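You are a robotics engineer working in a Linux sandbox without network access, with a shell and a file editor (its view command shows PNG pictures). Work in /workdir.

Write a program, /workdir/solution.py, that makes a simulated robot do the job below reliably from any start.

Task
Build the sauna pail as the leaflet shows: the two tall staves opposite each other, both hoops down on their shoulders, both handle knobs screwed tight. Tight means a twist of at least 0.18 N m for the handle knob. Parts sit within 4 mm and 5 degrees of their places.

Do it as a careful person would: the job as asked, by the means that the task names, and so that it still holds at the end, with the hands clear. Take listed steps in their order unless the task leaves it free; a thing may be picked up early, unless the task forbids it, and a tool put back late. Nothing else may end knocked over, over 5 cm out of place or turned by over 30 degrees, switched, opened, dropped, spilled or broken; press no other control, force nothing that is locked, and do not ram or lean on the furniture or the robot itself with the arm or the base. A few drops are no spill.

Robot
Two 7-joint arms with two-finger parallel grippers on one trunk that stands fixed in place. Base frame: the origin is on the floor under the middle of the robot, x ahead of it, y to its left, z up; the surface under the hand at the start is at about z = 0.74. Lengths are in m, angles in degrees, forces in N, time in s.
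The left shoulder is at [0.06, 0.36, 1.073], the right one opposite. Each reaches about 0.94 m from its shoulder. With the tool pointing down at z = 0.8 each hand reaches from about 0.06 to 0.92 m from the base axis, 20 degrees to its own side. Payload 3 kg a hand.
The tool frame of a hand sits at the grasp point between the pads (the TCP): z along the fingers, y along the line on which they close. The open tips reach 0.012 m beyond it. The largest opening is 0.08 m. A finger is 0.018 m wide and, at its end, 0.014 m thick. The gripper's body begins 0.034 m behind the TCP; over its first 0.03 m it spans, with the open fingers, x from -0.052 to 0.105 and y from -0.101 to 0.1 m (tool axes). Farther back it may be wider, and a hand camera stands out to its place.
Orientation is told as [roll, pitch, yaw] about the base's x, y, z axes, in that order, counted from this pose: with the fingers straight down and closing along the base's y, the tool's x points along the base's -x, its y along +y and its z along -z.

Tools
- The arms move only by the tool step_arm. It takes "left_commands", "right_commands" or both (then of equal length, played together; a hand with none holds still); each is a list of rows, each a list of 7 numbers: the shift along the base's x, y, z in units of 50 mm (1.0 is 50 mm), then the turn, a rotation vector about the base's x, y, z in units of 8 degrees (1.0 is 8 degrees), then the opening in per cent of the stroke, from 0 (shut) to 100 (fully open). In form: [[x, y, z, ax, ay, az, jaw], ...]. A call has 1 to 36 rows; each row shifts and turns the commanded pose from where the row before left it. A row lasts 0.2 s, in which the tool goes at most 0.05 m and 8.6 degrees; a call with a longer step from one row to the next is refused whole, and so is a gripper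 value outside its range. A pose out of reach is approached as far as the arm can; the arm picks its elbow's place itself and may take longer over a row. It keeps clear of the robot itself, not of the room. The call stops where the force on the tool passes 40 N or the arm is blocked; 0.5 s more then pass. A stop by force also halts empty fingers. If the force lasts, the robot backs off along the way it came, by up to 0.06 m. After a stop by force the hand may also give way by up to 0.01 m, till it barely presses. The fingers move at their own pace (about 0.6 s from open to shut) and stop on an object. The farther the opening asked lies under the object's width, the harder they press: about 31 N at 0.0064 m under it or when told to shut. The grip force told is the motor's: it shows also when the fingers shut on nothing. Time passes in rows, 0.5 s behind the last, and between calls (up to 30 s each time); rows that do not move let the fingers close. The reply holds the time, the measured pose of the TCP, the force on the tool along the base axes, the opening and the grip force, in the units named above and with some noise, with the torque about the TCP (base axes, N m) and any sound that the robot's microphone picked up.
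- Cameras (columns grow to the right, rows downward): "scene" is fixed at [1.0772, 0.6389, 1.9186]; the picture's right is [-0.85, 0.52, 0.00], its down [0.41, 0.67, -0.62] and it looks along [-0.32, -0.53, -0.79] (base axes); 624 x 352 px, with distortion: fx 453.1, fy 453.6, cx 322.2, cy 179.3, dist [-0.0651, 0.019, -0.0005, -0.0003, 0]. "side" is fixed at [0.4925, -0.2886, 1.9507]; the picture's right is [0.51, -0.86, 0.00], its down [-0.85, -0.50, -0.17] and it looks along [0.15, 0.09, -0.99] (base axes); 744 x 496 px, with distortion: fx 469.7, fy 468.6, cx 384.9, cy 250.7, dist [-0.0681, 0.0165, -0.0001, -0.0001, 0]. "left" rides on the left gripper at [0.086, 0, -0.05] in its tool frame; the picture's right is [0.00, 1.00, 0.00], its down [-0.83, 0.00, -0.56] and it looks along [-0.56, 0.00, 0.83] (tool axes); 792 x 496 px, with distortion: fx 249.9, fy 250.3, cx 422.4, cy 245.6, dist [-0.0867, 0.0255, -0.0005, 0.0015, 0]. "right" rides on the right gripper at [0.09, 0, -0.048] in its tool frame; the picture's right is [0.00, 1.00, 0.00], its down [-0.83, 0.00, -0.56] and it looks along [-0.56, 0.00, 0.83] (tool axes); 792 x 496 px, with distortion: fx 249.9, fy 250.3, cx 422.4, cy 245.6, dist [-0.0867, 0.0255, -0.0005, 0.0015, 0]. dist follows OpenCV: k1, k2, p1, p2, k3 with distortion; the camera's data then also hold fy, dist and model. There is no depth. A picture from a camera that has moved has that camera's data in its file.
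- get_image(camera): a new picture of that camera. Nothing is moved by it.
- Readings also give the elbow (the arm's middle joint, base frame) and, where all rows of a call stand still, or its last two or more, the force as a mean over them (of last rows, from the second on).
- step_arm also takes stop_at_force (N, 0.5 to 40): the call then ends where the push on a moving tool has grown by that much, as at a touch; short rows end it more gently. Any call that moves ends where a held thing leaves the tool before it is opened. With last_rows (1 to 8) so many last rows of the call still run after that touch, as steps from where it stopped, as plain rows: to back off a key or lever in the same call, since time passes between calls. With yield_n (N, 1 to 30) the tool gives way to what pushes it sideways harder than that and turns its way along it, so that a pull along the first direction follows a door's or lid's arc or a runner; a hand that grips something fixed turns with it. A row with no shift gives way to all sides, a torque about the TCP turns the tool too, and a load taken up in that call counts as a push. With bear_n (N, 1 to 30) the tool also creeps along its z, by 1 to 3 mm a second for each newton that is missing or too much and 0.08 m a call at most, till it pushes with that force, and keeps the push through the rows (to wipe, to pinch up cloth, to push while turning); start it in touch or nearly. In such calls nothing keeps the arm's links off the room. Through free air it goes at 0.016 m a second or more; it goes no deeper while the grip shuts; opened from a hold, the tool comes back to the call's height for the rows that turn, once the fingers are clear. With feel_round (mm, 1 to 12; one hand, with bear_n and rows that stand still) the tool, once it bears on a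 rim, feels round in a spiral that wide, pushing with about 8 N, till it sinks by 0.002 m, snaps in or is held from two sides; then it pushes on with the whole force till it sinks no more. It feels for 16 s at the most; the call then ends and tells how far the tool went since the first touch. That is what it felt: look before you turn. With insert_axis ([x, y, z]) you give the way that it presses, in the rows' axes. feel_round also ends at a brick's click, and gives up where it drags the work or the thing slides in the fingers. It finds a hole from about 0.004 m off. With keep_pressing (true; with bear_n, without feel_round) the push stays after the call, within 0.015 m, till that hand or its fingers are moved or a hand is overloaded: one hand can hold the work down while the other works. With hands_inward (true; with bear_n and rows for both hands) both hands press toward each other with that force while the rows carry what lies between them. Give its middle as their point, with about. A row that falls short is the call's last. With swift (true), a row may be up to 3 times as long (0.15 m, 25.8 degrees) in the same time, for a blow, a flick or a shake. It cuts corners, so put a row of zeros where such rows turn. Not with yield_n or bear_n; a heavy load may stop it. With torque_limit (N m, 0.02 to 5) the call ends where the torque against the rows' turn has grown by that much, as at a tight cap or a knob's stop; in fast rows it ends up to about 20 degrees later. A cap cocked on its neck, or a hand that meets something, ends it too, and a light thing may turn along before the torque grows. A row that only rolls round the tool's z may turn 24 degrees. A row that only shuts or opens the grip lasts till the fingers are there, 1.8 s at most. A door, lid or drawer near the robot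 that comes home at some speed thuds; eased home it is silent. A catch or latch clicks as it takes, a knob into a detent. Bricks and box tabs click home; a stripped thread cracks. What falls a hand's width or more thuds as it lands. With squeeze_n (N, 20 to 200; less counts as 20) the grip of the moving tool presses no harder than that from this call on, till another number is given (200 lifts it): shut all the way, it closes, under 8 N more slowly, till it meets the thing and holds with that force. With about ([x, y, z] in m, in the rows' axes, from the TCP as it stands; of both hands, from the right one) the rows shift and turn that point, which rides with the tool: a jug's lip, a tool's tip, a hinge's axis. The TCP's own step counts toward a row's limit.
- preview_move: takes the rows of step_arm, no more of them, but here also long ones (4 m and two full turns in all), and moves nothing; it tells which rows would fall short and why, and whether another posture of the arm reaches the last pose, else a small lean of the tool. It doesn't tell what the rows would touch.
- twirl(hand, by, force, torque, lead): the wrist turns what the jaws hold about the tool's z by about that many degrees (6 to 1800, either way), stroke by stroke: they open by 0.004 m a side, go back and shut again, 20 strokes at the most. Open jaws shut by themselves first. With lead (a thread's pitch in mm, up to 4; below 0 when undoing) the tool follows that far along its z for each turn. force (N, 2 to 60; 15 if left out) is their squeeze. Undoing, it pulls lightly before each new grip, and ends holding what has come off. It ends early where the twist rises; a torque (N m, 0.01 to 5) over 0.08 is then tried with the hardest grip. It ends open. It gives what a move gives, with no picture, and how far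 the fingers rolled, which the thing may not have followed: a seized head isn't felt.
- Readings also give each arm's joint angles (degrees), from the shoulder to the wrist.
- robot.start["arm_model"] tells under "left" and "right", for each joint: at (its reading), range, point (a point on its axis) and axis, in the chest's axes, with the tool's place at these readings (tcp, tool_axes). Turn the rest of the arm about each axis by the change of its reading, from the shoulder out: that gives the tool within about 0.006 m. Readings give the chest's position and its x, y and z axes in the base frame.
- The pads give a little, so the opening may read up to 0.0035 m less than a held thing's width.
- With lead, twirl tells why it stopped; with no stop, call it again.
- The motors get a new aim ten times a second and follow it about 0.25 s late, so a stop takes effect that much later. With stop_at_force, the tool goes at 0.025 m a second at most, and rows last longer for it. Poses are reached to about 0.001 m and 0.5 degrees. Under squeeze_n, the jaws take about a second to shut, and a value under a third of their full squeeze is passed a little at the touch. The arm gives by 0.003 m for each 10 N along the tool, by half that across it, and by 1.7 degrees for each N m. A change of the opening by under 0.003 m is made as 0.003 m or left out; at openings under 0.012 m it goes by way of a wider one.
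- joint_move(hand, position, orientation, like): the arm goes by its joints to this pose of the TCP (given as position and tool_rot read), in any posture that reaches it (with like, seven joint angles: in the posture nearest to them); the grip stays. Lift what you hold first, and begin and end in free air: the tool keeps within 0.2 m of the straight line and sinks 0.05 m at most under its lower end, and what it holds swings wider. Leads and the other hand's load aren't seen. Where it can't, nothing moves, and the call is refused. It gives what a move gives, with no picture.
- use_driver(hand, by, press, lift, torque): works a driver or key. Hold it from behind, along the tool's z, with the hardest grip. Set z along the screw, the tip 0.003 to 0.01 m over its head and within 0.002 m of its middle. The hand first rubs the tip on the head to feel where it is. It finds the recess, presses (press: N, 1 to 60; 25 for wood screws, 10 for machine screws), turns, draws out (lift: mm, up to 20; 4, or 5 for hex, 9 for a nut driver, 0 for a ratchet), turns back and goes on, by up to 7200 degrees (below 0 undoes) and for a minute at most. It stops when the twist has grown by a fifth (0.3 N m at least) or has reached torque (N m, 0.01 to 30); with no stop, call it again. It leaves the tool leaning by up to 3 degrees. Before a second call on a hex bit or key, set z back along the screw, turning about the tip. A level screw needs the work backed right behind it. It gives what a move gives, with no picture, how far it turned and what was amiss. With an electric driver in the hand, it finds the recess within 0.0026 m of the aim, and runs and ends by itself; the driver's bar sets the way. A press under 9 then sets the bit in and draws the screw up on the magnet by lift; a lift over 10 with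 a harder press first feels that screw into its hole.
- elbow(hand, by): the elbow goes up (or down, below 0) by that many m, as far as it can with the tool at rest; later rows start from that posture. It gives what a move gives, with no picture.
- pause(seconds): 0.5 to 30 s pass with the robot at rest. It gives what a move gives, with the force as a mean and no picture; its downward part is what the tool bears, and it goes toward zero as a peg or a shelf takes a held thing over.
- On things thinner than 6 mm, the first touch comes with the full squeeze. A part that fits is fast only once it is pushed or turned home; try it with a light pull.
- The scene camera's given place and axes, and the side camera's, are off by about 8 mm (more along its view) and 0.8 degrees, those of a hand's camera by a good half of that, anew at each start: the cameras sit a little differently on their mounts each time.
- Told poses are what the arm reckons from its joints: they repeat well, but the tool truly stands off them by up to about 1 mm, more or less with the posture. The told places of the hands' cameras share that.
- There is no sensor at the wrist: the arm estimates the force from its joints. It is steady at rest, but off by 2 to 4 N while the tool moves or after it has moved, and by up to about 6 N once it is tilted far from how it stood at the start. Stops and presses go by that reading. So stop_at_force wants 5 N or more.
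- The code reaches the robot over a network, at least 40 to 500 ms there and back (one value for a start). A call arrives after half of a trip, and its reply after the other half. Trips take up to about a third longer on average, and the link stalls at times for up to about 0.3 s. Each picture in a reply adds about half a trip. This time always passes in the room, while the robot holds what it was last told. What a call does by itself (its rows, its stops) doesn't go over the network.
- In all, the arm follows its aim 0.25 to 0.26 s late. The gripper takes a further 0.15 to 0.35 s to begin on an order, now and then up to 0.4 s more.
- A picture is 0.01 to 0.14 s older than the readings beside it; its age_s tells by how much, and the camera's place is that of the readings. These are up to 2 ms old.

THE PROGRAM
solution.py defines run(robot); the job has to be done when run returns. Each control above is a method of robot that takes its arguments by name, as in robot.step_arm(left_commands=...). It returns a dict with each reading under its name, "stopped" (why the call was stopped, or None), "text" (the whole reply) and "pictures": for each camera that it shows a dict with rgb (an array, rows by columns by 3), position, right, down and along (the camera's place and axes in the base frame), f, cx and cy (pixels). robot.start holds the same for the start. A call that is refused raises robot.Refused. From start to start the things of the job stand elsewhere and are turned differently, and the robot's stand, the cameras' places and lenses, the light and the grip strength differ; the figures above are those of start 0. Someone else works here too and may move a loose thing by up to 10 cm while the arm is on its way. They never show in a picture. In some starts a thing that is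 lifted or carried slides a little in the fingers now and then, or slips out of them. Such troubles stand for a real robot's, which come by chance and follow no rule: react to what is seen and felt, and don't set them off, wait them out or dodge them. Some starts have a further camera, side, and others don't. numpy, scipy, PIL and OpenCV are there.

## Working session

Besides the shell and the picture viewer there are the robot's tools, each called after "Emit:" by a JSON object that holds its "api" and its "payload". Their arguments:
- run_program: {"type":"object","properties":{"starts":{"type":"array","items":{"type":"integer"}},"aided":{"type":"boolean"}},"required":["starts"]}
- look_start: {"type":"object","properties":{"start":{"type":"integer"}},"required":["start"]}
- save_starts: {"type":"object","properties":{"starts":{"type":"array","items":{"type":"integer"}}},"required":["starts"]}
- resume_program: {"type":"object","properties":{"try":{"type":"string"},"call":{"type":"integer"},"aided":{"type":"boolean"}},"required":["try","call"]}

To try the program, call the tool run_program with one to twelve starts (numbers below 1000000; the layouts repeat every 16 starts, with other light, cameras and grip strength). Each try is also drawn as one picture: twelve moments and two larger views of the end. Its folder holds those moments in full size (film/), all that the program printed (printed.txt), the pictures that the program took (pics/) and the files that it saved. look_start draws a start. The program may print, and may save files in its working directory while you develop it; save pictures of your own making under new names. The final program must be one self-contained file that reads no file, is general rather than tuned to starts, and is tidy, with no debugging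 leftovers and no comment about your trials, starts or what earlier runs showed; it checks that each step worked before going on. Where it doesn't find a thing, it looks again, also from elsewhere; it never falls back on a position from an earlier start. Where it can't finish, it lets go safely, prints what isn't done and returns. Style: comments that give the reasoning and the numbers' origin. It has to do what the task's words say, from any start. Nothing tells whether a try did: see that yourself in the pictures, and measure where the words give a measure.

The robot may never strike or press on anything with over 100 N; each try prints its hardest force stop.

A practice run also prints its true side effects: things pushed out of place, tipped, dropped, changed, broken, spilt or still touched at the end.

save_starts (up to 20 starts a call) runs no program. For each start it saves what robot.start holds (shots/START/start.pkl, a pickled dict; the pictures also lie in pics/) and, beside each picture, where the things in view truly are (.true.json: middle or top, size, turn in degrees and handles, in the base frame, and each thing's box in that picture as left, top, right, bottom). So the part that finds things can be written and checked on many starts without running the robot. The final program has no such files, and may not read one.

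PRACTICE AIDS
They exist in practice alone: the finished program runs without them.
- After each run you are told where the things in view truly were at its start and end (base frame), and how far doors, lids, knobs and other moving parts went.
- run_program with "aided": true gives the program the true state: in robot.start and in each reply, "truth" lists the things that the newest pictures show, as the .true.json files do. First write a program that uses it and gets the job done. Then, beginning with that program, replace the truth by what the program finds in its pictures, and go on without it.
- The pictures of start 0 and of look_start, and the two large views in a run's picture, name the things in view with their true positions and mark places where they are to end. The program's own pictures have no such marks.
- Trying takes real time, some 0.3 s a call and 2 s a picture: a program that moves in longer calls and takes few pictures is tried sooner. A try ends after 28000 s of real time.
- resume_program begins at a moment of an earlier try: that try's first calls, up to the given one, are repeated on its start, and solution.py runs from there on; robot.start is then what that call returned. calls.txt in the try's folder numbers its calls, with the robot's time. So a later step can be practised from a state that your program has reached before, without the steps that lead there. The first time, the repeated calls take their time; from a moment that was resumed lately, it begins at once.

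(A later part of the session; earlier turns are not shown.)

```bash
cd /workdir && cat dev/src/40_arm.py
```

```text
# ------------------------------------------------------------------ the arms

class Trouble(Exception):
    """A step did not go as it should."""


Posture = namedtuple("Posture", "last_joint swivel stretch elbow ahead bodies")
# Lengths of a row, which lasts 0.2 s. The arm stops 0.25 s late and gives 3 mm for each 10 N,
# so at the NEAR pace even a rigid thing met by surprise takes less than 100 N.
FREE, NEAR, FINE = 0.04, 0.014, 0.005
ROW_TURN = 8.0
STROKE = 0.08
EMPTY = 0.001  # an opening of half the thinnest wall


def coordinates(pose, near_yaw):
    """A tool's position, yaw, lean and roll, with the yaw within half a turn of the given one."""
    yaw, lean, roll = tool_angles(pose)
    return np.r_[pose[:3, 3], near_yaw + wrap(yaw - near_yaw), lean, roll]


def pose_at(point):
    return tool(point[:3], *point[3:])


def line(start, end, pace, turn=ROW_TURN):
    """The coordinates for each row on the straight way from the start's to the end's."""
    change = end - start
    rows = max(np.linalg.norm(change[:3]) / pace, np.hypot(abs(change[3]) + abs(change[5]), change[4]) / turn)
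    # It sets off and arrives gently, since the arm lags behind its aim and would cut corners.
    steps = np.array([0.3, 0.7] + [1] * (int(rows) - 1) + [0.7, 0.3] if rows >= 1 else [0.5, 0.5])
    return list(start + np.outer(np.cumsum(steps) / steps.sum(), change)) if rows > 0.01 else []


class Arm:
    def __init__(self, robot, name):
        self.robot, self.name = robot, name
        self.held = self.lost = self.grip = None
        self.grasp = None  # the held thing's pose in the tool frame, as it was taken or as it last slid
        self.in_sight = False  # whether the last picture agreed with that
        self.source = self.target = None  # the held thing's places: where it was, where it is to go
        self.opening = STROKE
        self.calibrated = False
        self.mount = np.eye(4)  # how the camera truly sits, counted from its told place
        self.read(robot.start)
        self.camera = inverse(self.pose) @ camera_pose(robot.start["pictures"][name])

        model = robot.start["arm_model"][name]
        chest = frame(robot.start["chest position"])
        chest[:3, :3] = np.transpose(robot.start["chest axes"])
        points, axes = np.array(model["point"]), np.array(model["axis"])
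        tool_axes = np.array(model["tool_axes"])
        shoulder, elbow, wrist = points[[0, 3, 4]]
        self.shoulder = carry(chest, shoulder)
        self.upper_arm, self.forearm = np.linalg.norm(elbow - shoulder), np.linalg.norm(wrist - elbow)
        self.crook = np.arccos(abs(axes[4] @ unit(elbow - wrist)))  # the elbow lies off the forearm's axis
        # Where the wrist's centre lies in the tool frame, for each value of the last joint.
        self.sense = np.sign(axes[6] @ tool_axes[2])
        self.last_joint = np.arange(model["range"][6][0] + 5, model["range"][6][1] - 4, 2.0)
        turns = np.outer(-self.sense * (self.last_joint - model["at"][6]), UP)
        self.wrists = Rotation.from_rotvec(turns, degrees=True).apply(tool_axes @ (wrist - model["tcp"]))

    def read(self, reply):
        roll, pitch, yaw = reply[self.name + "_tool_rot"]
        self.pose = tool(reply[self.name + "_position"], yaw, pitch, roll)
        self.width = reply[self.name + "_gripper_width"]
        self.twist = reply[self.name + "_moment"][2]
        self.joints = reply[self.name + "_joint angles"]
        self.elbow = np.array(reply[self.name + "_elbow"])
        return reply

    @property
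    def position(self):
        return self.pose[:3, 3]

    @property
    def here(self):
        return coordinates(self.pose, 0)

    def posture(self, pose, last_joint=None):
        """How the arm would stand for this tool pose with the elbow as high as it can be, or None.
        Where either end of the last joint's range would do, a rough value for it tells which."""
        back = -pose[:3, 2]
        wrist = carry(pose, self.wrists)
        inward = unit((self.wrists * (1, 1, 0)) @ pose[:3, :3].T)
        stretch = np.linalg.norm(self.shoulder - wrist, axis=1)
        home = unit(self.shoulder - wrist)
        corner = np.arccos(np.clip((stretch ** 2 + self.forearm ** 2 - self.upper_arm ** 2)
                                   / (2 * stretch * self.forearm), -1, 1))
        # The forearm's axis lies on a cone round the line to the shoulder, and square to joint 6.
        a, b = (home * inward).sum(axis=1), home @ back
        meet = np.cos(corner + self.crook) / np.hypot(a, b)
        rise = np.arctan2(b, a) + np.arccos(np.clip(meet, -1, 1))
        axis = np.cos(rise)[:, None] * inward + np.sin(rise)[:, None] * back
        bulge, top = (unit(v - (v * home).sum(axis=1)[:, None] * home) for v in (axis, UP))
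        swivel = np.degrees(np.arccos(np.clip((bulge * top).sum(axis=1), -1, 1)))
        # 7 mm short of the straight arm; joint 6 ends at a rise of -89 and 123 degrees.
        valid = (stretch < self.upper_arm + self.forearm - 0.007) & (meet < 0.995) & (rise > -1.4) & (rise < 2.0)
        valid &= (swivel < 60) & (last_joint is None or np.abs(self.last_joint - last_joint) < 150)
        if not valid.any():
            return None
        k = np.argmin(np.where(valid, swivel, np.inf))
        # The arm likes to ease its last joint by swivelling the elbow, so its links need room for that too.
        near = valid & (swivel < swivel[k] + 20) & (np.abs(self.last_joint - self.last_joint[k]) <= 45)
        eased = np.argmin(np.where(near, np.abs(self.last_joint - self.last_joint.mean()), np.inf))
        links = []
        for n in (k, eased):
            hinge = np.cross(back, -inward[n])
            for shape, x in ((WRIST, -inward[n]), (FOREARM, axis[n])):
                link = frame(wrist[n])
                link[:3, :3] = np.array([x, hinge, np.cross(x, hinge)]).T
                links.append((shape, link))
        elbow = wrist[k] + self.forearm * (np.cos(corner[k]) * home[k] + np.sin(corner[k]) * bulge[k])
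        return Posture(self.last_joint[k], swivel[k], stretch[k], elbow, (self.shoulder - elbow) @ unit(home[k] * (1, 1, 0)), links)

    def postures(self, poses):
        """A posture for each pose, all with the last joint at the same end of its range, or None."""
        free = list(itertools.takewhile(bool, map(self.posture, poses)))
        if len(free) < len(poses):
            return None
        joints = [posture.last_joint for posture in free]
        if np.ptp(joints) < 150:
            return free
        ends = [[self.posture(pose, end) for pose in poses] for end in (min(joints), max(joints))]
        return min(filter(all, ends), key=lambda postures: max(p.swivel for p in postures), default=None)

    @staticmethod
    def hand_bodies(pose, opening):
        return [(HAND, pose)] + [(FINGER, pose @ frame(yaw=side) @ frame((0, opening / 2, 0))) for side in (0, 180)]

    def path(self, legs):
        """Straight lines through (pose, pace) pairs, each with the shorter turn."""
        points = [self.here]
        for pose, pace in legs:
            points += line(points[-1], coordinates(pose, points[-1][3]), pace)
        return points

    def rows(self, path):
        """Rows for step_arm along a path that begins where the tool is."""
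        poses = [pose_at(point) for point in path]
        return [[*map(float, (b[:3, 3] - a[:3, 3]) / 0.05),
                 *map(float, Rotation.from_matrix(b[:3, :3] @ a[:3, :3].T).as_rotvec(degrees=True) / 8),
                 100 * self.opening / STROKE] for a, b in zip(poses, poses[1:])]

    def step(self, rows, **options):
        """Plays the rows and tells why they stopped short, if they did."""
        for k in range(0, len(rows), 36):
            reply = self.read(self.robot.step_arm(**{self.name + "_commands": rows[k:k + 36]}, **options))
            if self.held is not None and (self.width < EMPTY or "left the tool" in str(reply["stopped"])):
                self.lose()
            if reply["stopped"]:
                return reply["stopped"]
        return None

    def lose(self):
        self.lost, self.held = self.held, None
        self.lost.place = Place(on_table(self.lost.pose))
        raise Trouble(f"the {self.lost.name} is not in the fingers")

    def still(self, count):
        return [[0] * 6 + [100 * self.opening / STROKE]] * count

    def move(self, path, rest=0):
        """A move through free air."""
        stopped = self.step(self.rows(path) + self.still(rest))
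        if stopped:
            raise Trouble(f"the {self.name} arm was stopped: {stopped}")
        shift, turn = apart(self.pose, pose_at(path[-1]))
        if shift > 0.008 or turn > 5:
            self.ease(path[-1])
            raise Trouble(f"the {self.name} arm fell short")

    def go(self, *legs, rest=0):
        self.move(self.path(legs), rest)

    def touch(self, *poses, force=8):
        """A slow move that ends early on contact: as a rule at twice the force reading's error."""
        self.feel(self.path([(pose, FINE) for pose in poses]), stop_at_force=force)

    def feel(self, path, **options):
        """A move that may well be stopped or held up."""
        if not self.step(self.rows(path), **options):
            self.ease(path[-1])

    def ease(self, aim):
        """An arm that is held up short of its aim keeps pushing, and later rows would count from the aim."""
        rest = self.position - aim[:3]
        if np.linalg.norm(rest) > 0.004:
            self.step(self.rows([aim] + line(aim, np.r_[self.position, aim[3:]], NEAR)))

    def set_opening(self, opening):
        self.opening = opening
        self.step(self.still(2))

    def look(self):
        picture = self.robot.get_image(camera=self.name)["pictures"][self.name]
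        self.pose = camera_pose(picture) @ inverse(self.camera)  # the newest reading of the tool
        return View(picture, self)
```

```bash
cd /workdir && sed -n 1,330p dev/src/50_bench.py
```

```text
# ------------------------------------------------------------------ the bench
# What is known of the things, and the skills that all steps share: travel, look, pick and place.

Grip = namedtuple("Grip", "pose width opening cost")  # the pose is the tool's, in the thing's frame
Sight = namedtuple("Sight", "local share count evidence")  # a pose in the fingers, and how a picture bears it out
# Shares of matched outline: for a thing where it is expected, and for one where it could be
# mistaken, as a bar that is shifted along itself, whose long edges still match.
SURE, CERTAIN = 0.65, 0.78
FEW = 15  # samples: with fewer in sight, a picture tells nothing of a thing
CLEAR = 0.016  # kept round the hand and its load on the way
SNUG = 0.003  # the least gap between the hand and what it works beside
CEILING = 1.25
# The upper arm stands upright with the elbow 0.0825 m ahead of the shoulder. Each time that it passes
# there, the shoulder may swing round to its limit, so the ways keep the elbow further out if they can.
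UPRIGHT_ARM = 0.11
# Flat pads fix a held thing but for sliding along them and turning about the closing line.
# A tall stave that has slid down to its round stud can turn about that as well.
IN_HAND = spread((1, 2, 1), (0.7, 1, 0.3))
SWUNG = spread((2, 2, 2), (0.7, 8, 0.3))
BY_THE_STUD = spread((1, 2, 1), (2, 0.5, 3))
LEANING = spread((0.3, 0.3, 0.5), (0.6, 0.6, 0.7))  # a tenon's play in its slot
STUCK = spread((3, 3, 5), (5, 5, 5))
PROPPED = spread((8, 8, 8), (10, 10, 10))
SETTLED = spread((0.5, 0.5, 0.5), (0.05, 0.05, 0.2))
# Aims (x, y, yaw) for a part that catches: the same once more, about one clearance to each side, then farther.
NUDGES = [(0, 0, 0), (0, 0, 0), (0.0012, 0, 0.7), (-0.0012, 0, -0.7), (0, 0.0012, -0.7), (0, -0.0012, 0.7),
          (0.003, 0, 0), (-0.003, 0, 0), (0, 0.003, 0), (0, -0.003, 0)]
OVERVIEW = [(0.6, -0.45, 0), (0.7, -0.2, -70), (0.6, 0.05, 10), (0.7, -0.2, 100)]  # x, y, yaw: they cover the table
# What a thing is made of, the yaws for the rough search, and the turns that only the edges tell apart.
HALF_TURN = range(0, 180, 4)
APPEARANCE = {BOTTOM: (WARM, [0], (0, -10, 10, -20, -30)), RACK: (WARM, HALF_TURN, (0, 180)), LINER: (BLACK, [0], [0]),
              WIDE_HOOP: (WARM, HALF_TURN, [0]), NARROW_HOOP: (WARM, HALF_TURN, [0]), BAR: (WARM, HALF_TURN, [0]),
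              KNOB: (WARM, [0], (0, 20, 40))}


class Bench:
    def __init__(self, robot):
        self.robot = robot
        self.left, self.right = Arm(robot, "left"), Arm(robot, "right")
        self.things = []
        self.top = None  # the cells of GRID that are bare table but for the things

    def group(self, thing):
        return [thing] + [t for t in self.things if t.parent is thing]

    def room(self, without=()):
        return Room(t for t in self.things if t not in without)

    # -------------------------------------------------------------- keeping clear

    @staticmethod
    def gaps(arm, pose, posture, opening, room, load=None):
        """Free space from the arm and its load to each thing and, last, to the table."""
        bodies = arm.hand_bodies(pose, opening) + posture.bodies
        if load is not None:
            bodies.append((load.shape, pose @ load.local))
        return np.r_[room.gaps(bodies), min(carry(p, s.corners)[:, 2].min() for s, p in bodies) - TABLE]

    def column(self, arm, pose, opening, room, rise):
        """As gaps, for the hand coming down to a pose from `rise` above it, and what that costs:
        a swivelled elbow, an arm near its full stretch. It has to keep 3 mm of reach for corrections."""
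        poses = [backed(pose, height) for height in np.linspace(0, rise, 2 + int(rise / 0.06))]
        postures = arm.postures(poses)
        if postures is None or max(p.stretch for p in postures) > arm.upper_arm + arm.forearm - 0.01:
            return None, np.inf
        gaps = np.min([self.gaps(arm, *pair, opening, room) for pair in zip(poses, postures)], axis=0)
        return gaps, max((p.swivel / 30) ** 2 + max(0, p.stretch - 0.69) / 0.02 for p in postures)

    def effort(self, arm, pose, grip, room, rise=0.05):
        """What it costs to have the hand at this grip on a thing at that pose; infinite if it can't be."""
        gaps, cost = self.column(arm, pose @ grip.pose, grip.opening, room, rise)
        if gaps is None or gaps[:-1].min() < SNUG or gaps[-1] < 0.0005:
            return np.inf
        return cost + grip.cost + SNUG / gaps[:-1].min()

    def route(self, arm, goal):
        """A path straight up and across, to where the tool can go straight down to its goal; the
        shortest one that is clear. The hand turns the way round that its last joint has room for."""
        room, opening = self.room([arm.held]), arm.width if arm.held else max(arm.width, arm.opening)
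        first, arrival = arm.here, arm.postures([goal, shifted(goal, 0.11 * UP)]) or arm.postures([goal])
        if arrival is None:
            raise Trouble(f"the {arm.name} arm does not reach so far")
        last = coordinates(goal, first[3] + arm.sense * (arm.joints[6] - arrival[0].last_joint))

        def posture(point):
            return arm.posture(pose_at(point), arm.joints[6] - arm.sense * (point[3] - first[3]))

        def clear(point, ahead=-1):
            # Close to its ends the way is taken slowly, and may pass nearer.
            least = min(CLEAR, *(0.006 + np.linalg.norm((point - p)[:2]) / 4 for p in (first, last)))
            stand = posture(point)
            return stand and stand.ahead > ahead and self.gaps(arm, pose_at(point), stand, opening, room, arm.held).min() >= least

        def raised(point, z):
            higher = (np.r_[point[:2], height, point[3:]] for height in np.arange(z, point[2], -0.005))
            return next(filter(posture, higher), point)

        # A way may bend once, at any stage of the hand's turn. It costs the rows that it takes. In a long
        # turn the elbow may swivel far down, so that is better made above the pail's height.
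        ways, bends = [], [np.zeros(3)] + [size * heading(a) for a in range(0, 360, 45) for size in (0.07, 0.14)]
        for z in np.arange(min(first[2], last[2]), CEILING, 0.015):
            start, end = raised(first, z), raised(last, z)
            if clear(start) and clear(end):
                spots, turns = np.hsplit(np.linspace(start, end, 3), 2)
                vias = [[np.r_[spot + bend, turn]] for spot, bend, turn in itertools.product(spots, bends, turns)]
                # A long turn may have to be made about the flange, where the arm reaches with the hand any way round.
                hub = arm.shoulder + 0.6 * unit((spots[1] - arm.shoulder) * (1, 1, 0))
                for via in [[], *vias, [np.r_[(hub + 0.2 * pose_at(p)[:3, 2])[:2], p[2:]] for p in np.linspace(start, end, 6)]]:
                    points = [start, *via, end]
                    rows = np.linalg.norm(np.diff(points, axis=0) / np.repeat([FREE, ROW_TURN], 3), axis=1)
                    low = abs(last[3] - first[3]) > 90 and z < 1.0
                    ways.append(((start[2] + end[2]) / NEAR + rows.sum() + 3 * len(via) + 50 * low, points))
        for _, points in sorted(ways, key=lambda way: way[0]):
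            legs = list(zip(points, points[1:]))
            samples = [point for a, b in legs for point in line(a, b, 0.02, 10)]
            ahead = min(UPRIGHT_ARM, posture(points[0]).ahead, posture(points[-1]).ahead) - 0.01
            if clear(points[1], ahead) and all(clear(point, ahead) for k in (3, 1, 0, 2) for point in samples[k::4]):
                across = [point for a, b in legs for point in line(a, b, FREE)]
                return [first] + line(first, points[0], NEAR) + across
        raise Trouble(f"no clear way for the {arm.name} arm")

    def travel(self, arm, goal):
        arm.move(self.route(arm, goal), rest=1)
        self.raise_elbow(arm)
        if apart(arm.pose, goal)[0] > 0.004:
            arm.go((goal, NEAR), rest=1)
            self.raise_elbow(arm)

    def raise_elbow(self, arm):
        """The arm swivels its elbow down to get round its joints' limits, and leaves it there."""
        posture = arm.posture(arm.pose, arm.joints[6])
        if posture is not None and arm.elbow[2] < posture.elbow[2] - 0.015:
            arm.read(self.robot.elbow(hand=arm.name, by=float(posture.elbow[2] - arm.elbow[2])))

    def park(self, arm):
        """Off to the arm's own side, high above everything on the table."""
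        pose = tool((0.6, np.copysign(0.63, arm.shoulder[1]), 1.11))
        if apart(arm.pose, pose)[0] > 0.02:
            self.travel(arm, pose)

    # -------------------------------------------------------------- looking

    def track(self, thing, views, freedom=STANDING, reach=0.004, start=None):
        """Corrects the thing's pose, if the pictures show it near where it is thought to be. The fit
        sets out from what is known without it, level on the table, so that errors don't add up."""
        before = thing.pose
        if not thing.fallen:
            thing.pose = on_table(before) if start is None else start
        fit(thing, views, self.things, freedom, reach)
        share, count = match(self.group(thing), views, self.things)
        if count < FEW or share < (CERTAIN if thing.shape is BAR else SURE):
            thing.pose = before
            return False
        if thing.shape in EARS:
            self.find_ears(thing, views)
        return True

    def find_ears(self, hoop, views):
        """A hoop's ring matches in any turn. It is turned to where its ears show best, if they do show."""
        def evidence(turn):
            ears = Thing("ears", EARS[hoop.shape], hoop.pose @ frame(yaw=turn))
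            share, count = match([ears], views, self.things + [ears])
            return count * (2 * share - 1)

        if evidence(0) < FEW / 3:
            turn = max(np.arange(-90, 90, 1.0), key=evidence)
            if evidence(turn) >= FEW / 2:
                hoop.pose = hoop.pose @ frame(yaw=turn)

    def search(self, thing, views, freedom=STANDING):
        """Looks all over the table for a thing, in whatever turn."""
        group, (material, yaws, turns) = self.group(thing), APPEARANCE[thing.shape]
        poses = candidates(group, views, material, yaws, self.room(group).things)
        poses = [pose @ frame(yaw=turn) for pose in poses for turn in turns]
        return self.choose(thing, poses, views, freedom, SURE if len(group) > 1 else CERTAIN)

    def choose(self, thing, poses, views, freedom, least):
        """Fits the thing from each of the poses, and keeps the best fit if it matches by that share."""
        before, group, best = thing.pose, self.group(thing), None
        room = self.room(group)
        for thing.pose in poses:
            fit(thing, views, room.things + group, freedom, reach=0.008)
            share, count = match(group, views, room.things + group)
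            if count >= FEW and share > least and room.gaps([(thing.shape, thing.pose)]).min(initial=1) > -0.003:
                least, best = share, thing.pose
        thing.pose = before if best is None else best
        return best is not None

    def viewpoint(self, arm, target, yaw, lean, height):
        """A tool pose over the target, or as near to that as the arm can safely get."""
        inward = unit((arm.shoulder - target) * (1, 1, 0))
        for rise, back in sorted(itertools.product(np.arange(0, 0.25, 0.05), repeat=2), key=sum):
            pose = tool(target + back * inward + (height + rise) * UP, yaw, lean)
            gaps, cost = self.column(arm, pose, STROKE, self.room([arm.held]), 0.05)
            if cost < 1 and gaps.min() >= 0.025:
                return pose
        return None

    def views_of(self, arm, target, angles, height, back=0.0):
        """Pictures with the hand at each (yaw, lean), over the target or `back` from it on the camera's side."""
        views = []
        for yaw, lean in angles:
            pose = self.viewpoint(arm, target - back * heading(yaw), yaw, lean, height)
            if pose is not None:
                self.travel(arm, pose)
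                views.append(arm.look())
        return views

    def confirm(self, arm, thing, views):
        """Makes sure of a thing's place before the hand comes nearer. If someone has moved it, it
        is sought, and the step has to be planned anew."""
        before, pose = thing.pose, arm.pose
        if not self.track(thing, views):
            found = self.seek_fallen(arm, thing) if thing.fallen else self.search(thing, views) or self.seek(arm, thing)
            shift, turn = apart(before, thing.pose)
            if not found or shift > TOLERANCE or turn > 2:
                raise Trouble(f"the {thing.name} is not where it was")
            self.travel(arm, pose)  # it was only out of the camera's sight
        elif apart(before, thing.pose)[1] > 15:
            raise Trouble(f"the {thing.name} is turned otherwise than it seemed")

    def seek(self, arm, thing):
        """Looks for a thing from high over its last place, and then over the whole table."""
        views = []
        for x, y, yaw in [(*thing.position[:2], 0), (*thing.position[:2], 90), *OVERVIEW]:
            views += self.views_of(arm, np.array([x, y, TABLE]), [(yaw, 0)], 0.3)
            if views and (self.track(thing, views) or self.search(thing, views)):
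                return True
        return False

    def seek_fallen(self, arm, thing):
        """As seek, for a stave or a knob that may lie or lean anyhow. Only close pictures tell its faces apart."""
        views, last = [], thing.pose
        for spots in ([(*thing.position[:2], yaw) for yaw in (0, 90, -90)], OVERVIEW):
            for x, y, yaw in spots:
                views += self.views_of(arm, np.array([x, y, TABLE]), [(yaw, 0)], 0.3)
            for thing.pose in self.likely_poses(thing, views) if views else []:
                close, propped = self.views_of(arm, thing.middle, [(0, 0), (90, 0), (-90, 0)], 0.1), flipped_poses(thing)
                flat = self.choose(thing, lying_poses(thing), close, STANDING, SURE)
                least = match([thing], close, self.things)[0] + 0.1 if flat else SURE  # a freer fit has to be clearly better
                if thing.shape is not KNOB and self.choose(thing, propped, close, PROPPED, least) or flat:
                    return True
        thing.pose = last
        return False

    def likely_poses(self, thing, views):
        """Roughly where a fallen thing is. A knob covers much the same ground whichever way up it lies."""
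        others = self.room([thing]).things
        if thing.shape is KNOB:
            thing.pose = on_table(thing.pose)
            return candidates([thing], views, WARM, [0], others, count=2)
        return [thing.pose] if self.choose(thing, fallen_candidates(thing, views, others, self.top), views, PROPPED, 0.5) else []

    def sits(self, thing, seat, views):
        """Whether the pictures show the thing on that seat, or stuck on its way down to it. It is
        put where they show it, or else on the seat."""
        thing.place = seat
        self.track(seat.parent, views)
        best = CERTAIN, None
        for rise in np.arange(0, 0.07, 0.008):
            thing.pose = shifted(seat.pose, rise * UP)
            fit(thing, views, self.things, STUCK if rise else LEANING, 0.008 if rise else 0.003)
            share, count = match([thing], views, self.things)
            say('sits', thing.name, round(rise, 3), f'{share:.2f} n={count:.0f}', delta(seat.pose, thing.pose))
            if count >= FEW and share >= SURE and thing.rests_on(seat):
                thing.place = seat
                return True
            if count >= FEW and share > best[0]:
                best = share, thing.place
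        thing.place = best[1] or seat
        return best[1] is not None

    def follow(self, arm, view):
        """Corrects the pose of the held thing in the fingers."""
        thing, pivot, before = arm.held, upright(arm.pose), arm.held.local
        stave = thing.shape in (SHORT, TALL)
        usual = BY_THE_STUD if arm.width < arm.grip.width - 0.003 else IN_HAND

        def trial(grasp, slide=0, swing=0, freedom=usual, reach=0.004):
            thing.pose = pivot @ frame((0, 0, slide), pitch=swing) @ inverse(pivot) @ arm.pose @ grasp
            fit(thing, [view], self.things, freedom, reach, pivot)
            share, count = match([thing], [view], self.things)
            return Sight(thing.local, share, count, count * (2 * share - 1) + (3 * view.ledges(thing, self.things) if stave else 0))

        def better(sight, others):
            other = max(others, key=lambda other: other.evidence)
            if other.share >= SURE and other.evidence > sight.evidence + FEW:
                sight, arm.grasp = other, other.local
            return sight

        seen = trial(arm.grasp)
        if stave:
            # Its long edges look the same when it has slid along them, so the few ledges count threefold.
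            seen = better(seen, (trial(inverse(arm.grip.pose), slide) for slide in np.arange(0, 0.049, 0.003)))
        if seen.count >= FEW and seen.share < CERTAIN:
            seen = better(seen, (trial(arm.grasp, slide, swing, np.maximum(usual, SWUNG), 0.006)
                                 for swing in (0, -7, 7, -15, 15) for slide in ([0] if stave else (0, 0.005, 0.01))))
        arm.in_sight = seen.count < FEW or seen.share >= SURE  # the pail hides what goes down beside it
        thing.local = seen.local if seen.local is arm.grasp or seen.count >= FEW and arm.in_sight else before

    # -------------------------------------------------------------- handling

    def pick(self, arm, thing, grip, target, lift=0.05):
        """Hovers over the thing, looks once more, takes it, lifts it clear and sees how it hangs."""
        top = carry(thing.pose, thing.shape.corners)[:, 2].max()
        rise = max(0.0, top - (thing.pose @ grip.pose)[2, 3]) + 0.035  # the fingertips stay 20 mm over it
        arm.opening = grip.opening
        self.travel(arm, backed(thing.pose @ grip.pose, rise))
        self.confirm(arm, thing.parent or thing, [arm.look()])
        pose = thing.pose @ grip.pose
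        arm.go((backed(pose, rise), NEAR), (pose, 0.01))
        arm.set_opening(0.0)
        arm.held, arm.grip, arm.grasp, arm.source, arm.target = thing, grip, inverse(grip.pose), thing.place, target
        thing.place = Place(arm.grasp, arm)
        if arm.width < EMPTY or abs(arm.width - grip.width) > 0.003:
            arm.lose()
        arm.go((shifted(pose, lift * UP), NEAR), rest=1)
        self.watch(arm, target)

    def release(self, arm, place):
        arm.held.place, arm.held = place, None
        arm.set_opening(arm.grip.opening)

    @staticmethod
    def holding(arm, seat, offset=(0, 0, 0), yaw=0):
        """The tool pose that puts the held thing at that offset from a seat."""
        return seat.pose @ frame(offset, yaw) @ inverse(arm.held.local)
```

```bash
cd /workdir && sed -n 330,402p dev/src/50_bench.py; cat dev/src/90_run.py
```

```text
    def suits(self, arm, seat):
        """Whether the thing can be seated as it now sits in the fingers."""
        grip = arm.grip._replace(pose=inverse(arm.grasp))
        slide, swing = apart(grip.pose, arm.grip.pose)
        as_taken = slide < 0.002 and swing < 2
        if arm.held.shape is KNOB:  # it has to lie on the wrist's axis, unless it is only to be laid down
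            return arm.in_sight and as_taken or seat.parent is None
        return arm.in_sight and (as_taken or self.effort(arm, seat.pose, grip, self.room([arm.held])) < np.inf)

    def watch(self, arm, seat):
        """Looks at the held thing on its way to a seat, and gives the picture."""
        view = arm.look()
        self.follow(arm, view)
        if seat is not arm.source and not self.suits(arm, seat):
            raise Trouble(f"the {arm.held.name} has slid in the fingers")
        return view

    def lower(self, arm, seat, stops, surveyed=False):
        """Brings the held thing down onto a seat and lets go. It looks at each stop, which is an
        offset from the seat, and then goes exactly over the next one before it sinks. A thing
        that catches may just tilt in the fingers, unfelt, so the picture has to show it down.
        It shows the thing and the seat together, so that most errors of the camera cancel."""
        thing, base = arm.held, seat.parent

        def look():
            views = [self.watch(arm, seat)]
            if not surveyed:
                self.track(base, views, SETTLED, reach=0.002, start=base.pose)

        self.travel(arm, self.holding(arm, seat, stops[0]))
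        views = [self.watch(arm, seat)]
        if not surveyed:
            self.confirm(arm, base, views)
        for here, there in zip(stops, stops[1:] + [(0, 0, -0.003)]):
            for x, y, yaw in NUDGES:
                above, below = (self.holding(arm, seat, (there[0] + x, there[1] + y, z), yaw) for z in (here[2], there[2]))
                arm.touch(above, below)
                if thing.shape in (SHORT, TALL) and 0.002 < thing.excess(seat) < TENON - 0.0025:
                    arm.touch(below, force=20)  # the tenon has entered, but binds
                look()
                say('excess', thing.name, round(1e3 * thing.excess(seat), 1), 'of', round(1e3 * there[2]), delta(seat.pose, thing.pose))
                if thing.excess(seat) < max(there[2] + 0.005, TOLERANCE):
                    break
                back = max(0.002, self.holding(arm, seat, here)[2, 3] - arm.position[2])
                arm.go((shifted(arm.pose, back * UP), FINE), rest=1)
                look()
            else:
                raise Trouble(f"the {thing.name} is caught")
        self.release(arm, seat)

    def put_down(self, arm, place):
        """Sets the held thing on the table, and sees where it has come to rest."""
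        thing = arm.held
        self.travel(arm, shifted(self.holding(arm, place), 0.03 * UP))
        self.follow(arm, arm.look())
        arm.touch(shifted(self.holding(arm, place), -0.002 * UP))
        self.release(arm, place)
        arm.go((backed(arm.pose, 0.04), NEAR), rest=1)
        self.track(thing, [arm.look()], reach=0.01)

    def over_table(self, points):
        return sample(self.top, ((points[None, :, :2] - GRID[0, 0]) / CELL)[..., ::-1]).all()

    def free_places(self, thing, turns=(0,), rests=UPRIGHT, pitch=0.025, despite=()):
        """Poses for a thing between the others on the table, those nearest to its own first."""
        room, yaw = self.room([*self.group(thing), *despite]), bearing(thing.pose[:3, 2 if thing.fallen else 0])
        shifts = pitch * np.arange(-16, 17)
        moves = sorted(itertools.product(shifts, shifts, turns), key=lambda move: np.linalg.norm(np.divide(move, (1, 1, 900))))
        for (x, y, turn), rest in itertools.product(moves, rests):
            pose = frame(thing.position * (1, 1, 0) + (x, y, 0), yaw + turn) @ rest
            if self.over_table(carry(pose, thing.shape.skin)) and room.gaps([(thing.shape, pose)]).min() > 0.012:
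                yield pose


def run(robot):
    job = Job(robot)
    try:
        job.build()
    except Trouble as trouble:
        print(f"Stopped: {trouble}.")
    finally:
        job.finish()
    undone = job.undone()
    print(f"Not done: {', '.join(undone)}." if undone else "The pail is built.")
```

```bash
cd /workdir && sed -n 1,330p dev/src/60_job.py
```

```text
# ------------------------------------------------------------------ the job

def stave_grips(tall):
    """Across the thickness near the top, either way round. Leaning the hand over, and gripping
    5 mm off the middle, lets it pass close by a tall stave's neck."""
    x, z, width = (-0.0004, NECK_HEIGHT - 0.009, 0.010) if tall else (0.0006, STAVE_HEIGHT - 0.014, 0.012)
    angles = [(-20, 0), (-30, 0), (-40, 0), (-47, 0), (-53, 0)] if tall else [(0, 0), (-14, 0), (14, 0), (-30, 0.005)]
    return [Grip(tool(-offset * heading(yaw) + (x, 0, z), yaw, lean), width, 0.036, abs(lean) / 60)
            for yaw in (-90, 90) for lean, offset in angles]


def ear_grips(radius, z, leans):
    """The camera is over the hoop's middle, and the hand leans outward."""
    return [Grip(frame(yaw=ear) @ tool((radius, 0, z), 0, lean), 0.0136, 0.04, abs(lean - leans[0]) / 30)
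            for ear in (0, 180) for lean in leans]


def wall_grips(radius, z, turns, leans):
    """One finger inside a round wall and one outside."""
    return [Grip(frame(yaw=turn) @ tool((radius, 0, z), yaw, lean), 0.0025, 0.03, abs(lean) / 60)
            for turn in turns for yaw in (-90, 90) for lean in leans]


def bar_grips(offsets, leans):
    """Across the width; towards an end where the pail leaves no room for the hand in the middle."""
    return [Grip(frame(yaw=yaw) @ tool((x, 0, 0.016 if lean else 0.0135), 0, lean), 0.0256, 0.045, abs(x) / 0.05 + abs(lean) / 40)
            for yaw in (0, 180) for x in offsets for lean in leans]


def knob_grips(pitch, leans):
    """Best with each pad on two lobes."""
    return [Grip(tool((0, 0, 0.017 if lean else 0.015), yaw, lean), 0.029, 0.05, abs(lean) / 40 + bool(yaw % 60))
            for yaw in range(0, 360, pitch) for lean in leans]


def lobe_grips(leans_and_heights):
    """On two opposite lobes, about which a fallen knob can be tipped. 5 mm short of its axis the hand
    clears the table; much farther back the pads would squeeze the round knob out."""
    return [Grip(tool(np.sign(lean) * 0.005 * heading(yaw) + z * UP, yaw, lean), 0.029, 0.046, 2)
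            for yaw in range(30, 360, 60) for lean, z in leans_and_heights]


def roll_of(thing):
    """How far a knob on its side has rolled from lying on two lobes; nothing for anything else."""
    return frame(yaw=wrap(bearing(thing.pose[2]) - 30, 60) if thing.rolls else 0)


def levelled(thing, grips):
    """The pads close level, however a knob has rolled."""
    return [grip._replace(pose=roll_of(thing) @ grip.pose) for grip in grips]


def tips_at(pose, height):
    """The tool pose, raised or lowered till the fingertips are at that height."""
    return shifted(pose, (height - carry(pose, FINGER.corners)[:, 2].min()) * UP)


def lying_grips(shape):
    """Across a stave that lies on either face, the fingertips 1.5 mm over the table: best by its middle,
    else by one of its other steps, its tenon or its neck."""
    widths = {0.06: 0.0445, 0.015: 0.0465, 0.105: 0.0425, -0.01: 0.0254, **({0.16: 0.028} if shape is TALL else {})}
    grips = [Grip(inverse(rest) @ tips_at(tool(carry(rest, z * UP), yaw, lean), TABLE + 0.0015), width, width + 0.018,
                  abs(lean) / 60 + abs(z - 0.06) / 0.05)
             for rest in RESTS[shape] for z, width in widths.items() for yaw in (0, 180) for lean in (-25, -10, 10, 25, 40)]
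    return [grip for grip in grips if Room([Thing("stave", shape, np.eye(4))]).gaps([(HAND, grip.pose)]).min() > SNUG]


def press_grips(shape):
    """Two fingertips on top of a lying stave: on one of the three steps of its round face, or on its flat one."""
    faces = [{0.06: 0.0102, 0.015: 0.0145, 0.105: 0.0062}, dict.fromkeys((0.06, 0.015, 0.105), -0.0054)]
    return [Grip(inverse(rest) @ tips_at(tool(spot, yaw, lean), spot[2]), 0, 0.014, abs(lean) / 60 + abs(z - 0.06) / 0.05)
            for rest, face in zip(RESTS[shape], faces) for z, x in face.items() for spot in [carry(rest, (x, 0, z))]
            for yaw in range(0, 360, 30) for lean in (-20, 0, 25, 45)]


# Grips for setting a part in its place, and spare ones for only laying it down elsewhere.
STAVE_GRIPS = {SHORT: stave_grips(False), TALL: stave_grips(True)}
GRIPS = {WIDE_HOOP: ear_grips(0.108, 0.017, (37, 45)),
         NARROW_HOOP: ear_grips(0.0995, 0.0135, (0, 10)),
         LINER: wall_grips(LINER_RADIUS - 0.0015, LINER_HEIGHT + 0.001, range(0, 360, 30), [0]),
         BAR: bar_grips([0], (0, 15)),
         KNOB: knob_grips(60, [0])}
PAST_EARS = [turn for turn in range(0, 360, 15) if abs(wrap(turn, 180)) > 20]
SPARE_GRIPS = {WIDE_HOOP: wall_grips(0.092, 0.017, PAST_EARS, (0, -30, 30)),
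               NARROW_HOOP: wall_grips(0.088, 0.016, PAST_EARS, (0, -30, 30)),
               LINER: wall_grips(LINER_RADIUS - 0.0015, LINER_HEIGHT - 0.003, range(0, 360, 30), (0, -30, 30)),
               BAR: bar_grips((0, -0.03, 0.03, -0.06, 0.06, -0.086, 0.086), (0, -20, 20, -40, 40, 55)),
               KNOB: knob_grips(30, (0, -15, -30, 20, 35, 50))}
# Over the table the hand can lean from -35 to 55 degrees: just enough to stand a knob up in one move.
STANDING_UP = lobe_grips([(-35, 0.021), (55, 0.0185)])
SPARE_GRIPS[KNOB] += STANDING_UP + lobe_grips([(-125, 0.0015), (145, -0.001)] + [(s * a, 0.013) for s in (-1, 1) for a in (65, 90, 115)])
for kind in (SHORT, TALL):  # for one that has fallen
    SPARE_GRIPS[kind] = lying_grips(kind)
    GRIPS[kind] = STAVE_GRIPS[kind] + [grip for grip in SPARE_GRIPS[kind] if grip.pose[2, 2] < 0]
STAVE_LIFT = TENON + STAVE_HEIGHT + 0.02  # takes a tenon over the short staves
# Heights over the bottom on a part's way down. It stops just above each edge that it could catch
# on, and just below where a picture can tell that it has passed. The last height is its seat's.
LEVELS = {WIDE_HOOP: (STUD_HEIGHT + 0.02, STAVE_HEIGHT + 0.01, SHOULDERS[1] + 0.005, SHOULDERS[0]),
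          NARROW_HOOP: (STUD_HEIGHT + 0.02, NECK_HEIGHT + 0.005, NECK_HEIGHT - 0.015, STAVE_HEIGHT + 0.005, SHOULDERS[1]),
          LINER: (STUD_HEIGHT + 0.02, NECK_HEIGHT + 0.005, STAVE_HEIGHT + 0.005, STAVE_HEIGHT - 0.03, 0),
          BAR: (STUD_HEIGHT + 0.062, STUD_HEIGHT + 0.017, STUD_HEIGHT + 0.004, STUD_HEIGHT - 0.009, NECK_HEIGHT),
          KNOB: (STUD_HEIGHT + 0.03, STUD_HEIGHT),
          SHORT: (0.08, TENON + 0.006, 0),  # over the rack
          TALL: (STAVE_LIFT, TENON + 0.006, 0)}
FINGERTIP = 0.012
NEAR_ENOUGH = 0.69  # the pail's middle from the right shoulder; the upright hand reaches 0.79 m
ASKED, TWIST_ERROR = 0.18, 0.02  # N m: the task's twist, and the scatter of its reading
# The thread takes the stud from 0.7 mm off at most: aims in rings, no farther than twice that apart.
KNOB_AIMS = circle(0, 2) + circle(0.001, 6) + circle(0.002, 10) + circle(0.003, 14)
SCREWED = spread((1.5, 1.5, 2), (0.1, 0.1, 10))
TRIES = 5
Way = namedtuple("Way", "cost arm grip seat")


class Job(Bench):
    def __init__(self, robot):
        super().__init__(robot)
        somewhere = frame(TABLE * UP)
        self.pail = Thing("pail", BOTTOM, somewhere)
        self.rack = Thing("rack", RACK, somewhere)
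        self.staves = [Thing("short stave", SHORT, slot, self.rack) for slot in RACK_SLOTS]
        self.wide = Thing("wide hoop", WIDE_HOOP, somewhere)
        self.narrow = Thing("narrow hoop", NARROW_HOOP, somewhere)
        self.liner = Thing("liner", LINER, somewhere)
        self.bar = Thing("handle bar", BAR, somewhere)
        self.knobs = [Thing(name, KNOB, somewhere) for name in ("first knob", "second knob")]
        self.parts = [self.wide, self.narrow, self.liner, self.bar] + self.knobs  # in the leaflet's order
        self.done, self.plan = [], []
        self.overviews = 0

    @property
    def filled(self):
        """The staves in the pail by their slots' numbers. The tall ones go into 0 and 6."""
        slots = {round(yaw_of(stave.local) / 30) % 12: stave for stave in self.staves if stave.parent is self.pail}
        return {k: stave for k, stave in slots.items() if stave.rests_on(Place(SLOTS[k], self.pail))}

    def seats(self, part):
        """The part's place in the pail, in each turn that will do. The hoops' ears stand square to the handle."""
        if part in self.staves:
            return self.new_starts(part)
        level = LEVELS[part.shape][-1]
        if part in self.knobs:
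            return [Place(SLOTS[6 * self.knobs.index(part)] @ frame(level * UP), self.pail)]
        yaws = {LINER: range(0, 360, 30), BAR: (0, 180)}.get(part.shape, (-90, 90))
        return [Place(frame((BOTTOM_HEIGHT + level) * UP, yaw), self.pail) for yaw in yaws]

    def new_starts(self, stave):
        """The places for a fallen stave from which the work can go on: in the rack or, for a tall one, in the pail."""
        seats = [Place(slot @ frame(yaw=yaw), self.rack) for slot in RACK_SLOTS for yaw in (0, 180)]
        seats += [Place(SLOTS[k], self.pail) for k in (0, 6) if stave.shape is TALL]
        seats = [seat for seat in seats if all(apart(seat.pose, other.pose)[0] > 0.02 for other in self.staves if other.parent)]
        before = stave.place
        seats = [stave.place for stave.place in seats if self.plan_staves()]
        stave.place = before
        return seats

    # -------------------------------------------------------------- finding the parts

    def overview(self):
        """Pictures of the table from above everything on it, with the hand turned three ways.
        Each further time they are taken from other places."""
        side, views = (0, 1, -1)[self.overviews % 3], []
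        self.overviews += 1
        for x, y, yaw in OVERVIEW:
            self.travel(self.right, tool((x - 0.04 * side, y + 0.07 * side, 1.11), yaw + 20 * side))
            views.append(self.right.look())
        return views

    def find_parts(self):
        self.things = []
        for arm in (self.left, self.right):
            arm.step(arm.rows(arm.path([(shifted(arm.pose, (1.12 - arm.position[2]) * UP), FREE)])))
        self.park(self.left)
        views = self.overview()
        # The camera's mount is unknown so far: find the bottom in one picture, then fit both to all.
        if not any(self.search(self.pail, [view], freedom=spread((10, 10, 8), (0.5, 0.5, 10))) for view in views):
            raise Trouble("the pail's bottom is not to be seen")
        self.pail.pose = on_table(self.pail.pose)
        self.things.append(self.pail)
        for count in range(1, len(views) + 1):
            fit(self.pail, views[:count], self.things, reach=0.012, calibrate=True)
        self.things += [self.rack] + self.staves
        for stave in self.staves:
            stave.name, stave.shape = "short stave", SHORT
        if not self.search(self.rack, views):
            raise Trouble("the rack is not to be seen")
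        for stave in sorted(self.staves, key=lambda stave: self.neck_seen(stave, views))[-2:]:
            stave.name, stave.shape = "tall stave", TALL
        for part in [self.liner, self.wide, self.narrow, self.bar] + self.knobs:
            if not self.search(part, views):
                raise Trouble(f"the {part.name} is not to be seen")
            self.things.append(part)
        self.top = bare_table(views, self.things)
        if not self.calibrate(self.right, self.pail, [(180, -20), (70, 0), (-50, -25)], views):
            raise Trouble("the pictures of the pail's bottom don't agree")

    def neck_seen(self, stave, views):
        neck = Thing("neck", NECK, stave.pose)
        return match([neck], views, self.things + [neck])[0]

    def calibrate(self, arm, thing, angles, views=()):
        """Close looks at a thing's slots from several sides tell how the camera sits on the hand."""
        views, before = list(views) + self.views_of(arm, thing.position, angles, 0.13), (arm.mount, thing.pose)
        for reach in (0.015, 0.005):
            thing.pose = on_table(thing.pose)
            fit(thing, views, self.things, reach=reach, calibrate=True)
        # Each picture has to agree: the thing may have been moved between two of them.
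        shares = [share for share, count in (match([thing], [view], self.things) for view in views) if count >= FEW]
        say('shares', np.round(shares, 2))
        arm.calibrated = len(shares) >= 3 and min(shares) >= SURE
        if not arm.calibrated:
            arm.mount, thing.pose = before
        return arm.calibrated

    def use(self, arm):
        """Gets an arm ready to work. The two arms' readings disagree by up to 3 mm, so each goes
        by its own camera."""
        self.park(self.left if arm is self.right else self.right)
        if not arm.calibrated and not self.calibrate(arm, self.rack, [(0, 0), (90, -15), (-90, -15), (-170, 0)]):
            self.seek(self.use(self.right), self.rack)
            raise Trouble("the pictures of the rack don't agree")
        return arm

    # -------------------------------------------------------------- planning

    def sites(self):
        return [Thing("stave", TALL if k % 6 == 0 else SHORT, slot, self.pail) for k, slot in enumerate(SLOTS)]

    def plan_staves(self):
        """The cheapest (stave, grip, slot) sequence in the leaflet's order, or None. Whether a grip
        can be used depends on which staves stand near it then, in the rack and in the pail."""
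        arm, filled = self.right, self.filled
        sites = self.sites() + [stave for stave in self.staves if stave not in filled.values()]
        room, ways = Room(sites + [t for t in self.things if t not in self.staves]), {}
        for k, site in enumerate(sites):
            for n, grip in enumerate(STAVE_GRIPS[site.shape] if k not in filled else []):
                rise = 0.08 if site.shape is TALL and k < 12 else STAVE_LIFT
                gaps, cost = self.column(arm, site.pose @ grip.pose, grip.opening, room, rise)
                outside = shifted(site.pose @ frame((0.01 * (k < 12), 0, 0)) @ grip.pose, rise * UP)
                if gaps is not None and gaps[len(sites):].min() > SNUG and arm.posture(outside):
                    ways[k, n] = cost + grip.cost, {m for m in range(len(sites)) if m != k and gaps[m] < SNUG}
        moves = {}
        for (source, n), (slot, m) in itertools.product(ways, ways):
            if slot < 12 <= source and n == m and sites[source].shape is sites[slot].shape:
                (one, beside), (two, near) = ways[source, n], ways[slot, n]
                moves.setdefault((source, slot), []).append((one + two, n, (beside | near) - {source, slot}))
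        known = {}

        def best(taken):
            empty = [[k for k in ks if k not in taken] for ks in ((0, 6), range(1, 6), range(7, 12))]
            slots = empty[0] or next((side for side in empty[1:] if 0 < len(side) < 5), empty[1] + empty[2])
            slots = slots if any(sites[k].parent for k in taken if k >= 12) else []  # fallen ones come last
            if slots and taken not in known:
                known[taken] = np.inf, None
                for source, slot in itertools.product(taken, slots):
                    free = [(cost, n) for cost, n, blocks in moves.get((source, slot), []) if taken.isdisjoint(blocks)]
                    if free:
                        cost, n = min(free)
                        after, rest = best(taken ^ {source, slot})
                        cost += after + 0.5 * ({(slot - 1) % 12, (slot + 1) % 12} <= taken)  # a tight fit
                        if cost < known[taken][0]:
                            known[taken] = cost, [(sites[source], STAVE_GRIPS[sites[source].shape][n], slot)] + rest
            return known[taken] if slots else (0.0, [])

        # Where the others won't do in a fallen stave's stead, its slot stays open for it.
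        start = frozenset(filled) | frozenset(range(12, len(sites)))
        kept = [{k} for k in range(12) if k % 6 and any(stave.fallen for stave in self.staves)]
        return next(filter(None, (best(start | slot)[1] for slot in [set()] + kept)), None)

    def room_for(self, part):
        """The other things as they will stand when the part's turn has come."""
        if part in self.staves:
            return self.room([part])
        earlier = self.parts[:self.parts.index(part)]
        seated = [Thing(t.name, t.shape, self.seats(t)[0].pose) for t in earlier]
        return Room(self.sites() + seated + [t for t in self.things if t not in self.staves + earlier + [part]])

    def ways(self, part):
        """The ways of holding the part in its place. The knobs are left to the right arm."""
        room, seats, levels = self.room_for(part), self.seats(part), LEVELS[part.shape]
        for arm, grip in itertools.product([self.right] if part in self.knobs else [self.right, self.left], GRIPS[part.shape]):
            costs = [self.effort(arm, seat.pose, grip, room, levels[0] - levels[-1]) for seat in seats]
            if min(costs, default=np.inf) < np.inf:
                yield Way(min(costs) + (arm is self.left), arm, grip, seats[np.argmin(costs)])

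    def ways_now(self, thing, grips):
        """The ways of having either hand at these grips on the thing as it lies."""
        room = self.room([thing])
        ways = [Way(self.effort(arm, thing.pose, grip, room) + (arm is self.left), arm, grip, None)
                for arm in (self.right, self.left) for grip in grips]
        return sorted((way for way in ways if way.cost < np.inf), key=lambda way: way.cost)

    def cheapest(self, ways, pose, room):
        """Of the ways, the best one for also having the hand on the thing at that pose, or None."""
        best, least = None, np.inf
        for way in sorted(ways, key=lambda way: way.cost):
            cost = way.cost + self.effort(way.arm, pose, way.grip, room) if way.cost < least else np.inf
            if cost < least:
                best, least = way, cost
        return best

    def choose_handle(self):
        """Numbers the slots so that the whole job can be done where the bottom is. The tall staves
        best stand 25 degrees left of the right arm's line of reach: then its last joint has room
        for all the others."""
        start, away = self.pail.pose, (self.pail.position - self.right.shoulder)[:2]
        turns = sorted(range(0, 360, 30), key=lambda turn: abs(wrap(yaw_of(start) + turn - bearing(away) - 25)))
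        for turn in turns[:3] if np.linalg.norm(away) < NEAR_ENOUGH else []:
            self.pail.pose = start @ frame(yaw=turn)
            if all(any(self.ways(part)) for part in self.parts) and self.plan_staves():
                return True
        self.pail.pose = start
        return False

    # -------------------------------------------------------------- making room

    def choose_site(self):
        """The least shift of the bottom after which the job can be done, small things aside.
        It is aimed 15 mm nearer than it need be, since it lags behind the fingers that draw it."""
        start, small = self.pail.pose, [self.bar] + self.knobs
        room = self.room([self.pail] + small)
        poses = (pose for pose in self.free_places(self.pail, pitch=0.0125, despite=small)
                 if np.linalg.norm((pose[:3, 3] - self.right.shoulder)[:2]) < NEAR_ENOUGH - 0.015
                 and room.gaps((BOTTOM, step) for step in sliding(start, pose)).min() > 0)
        for pose in itertools.chain([start], itertools.islice(poses, 60)):
            self.pail.pose = placed(start, pose[:3, 3])
            good = self.choose_handle()
            self.pail.pose = placed(self.pail.pose, start[:3, 3])
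```

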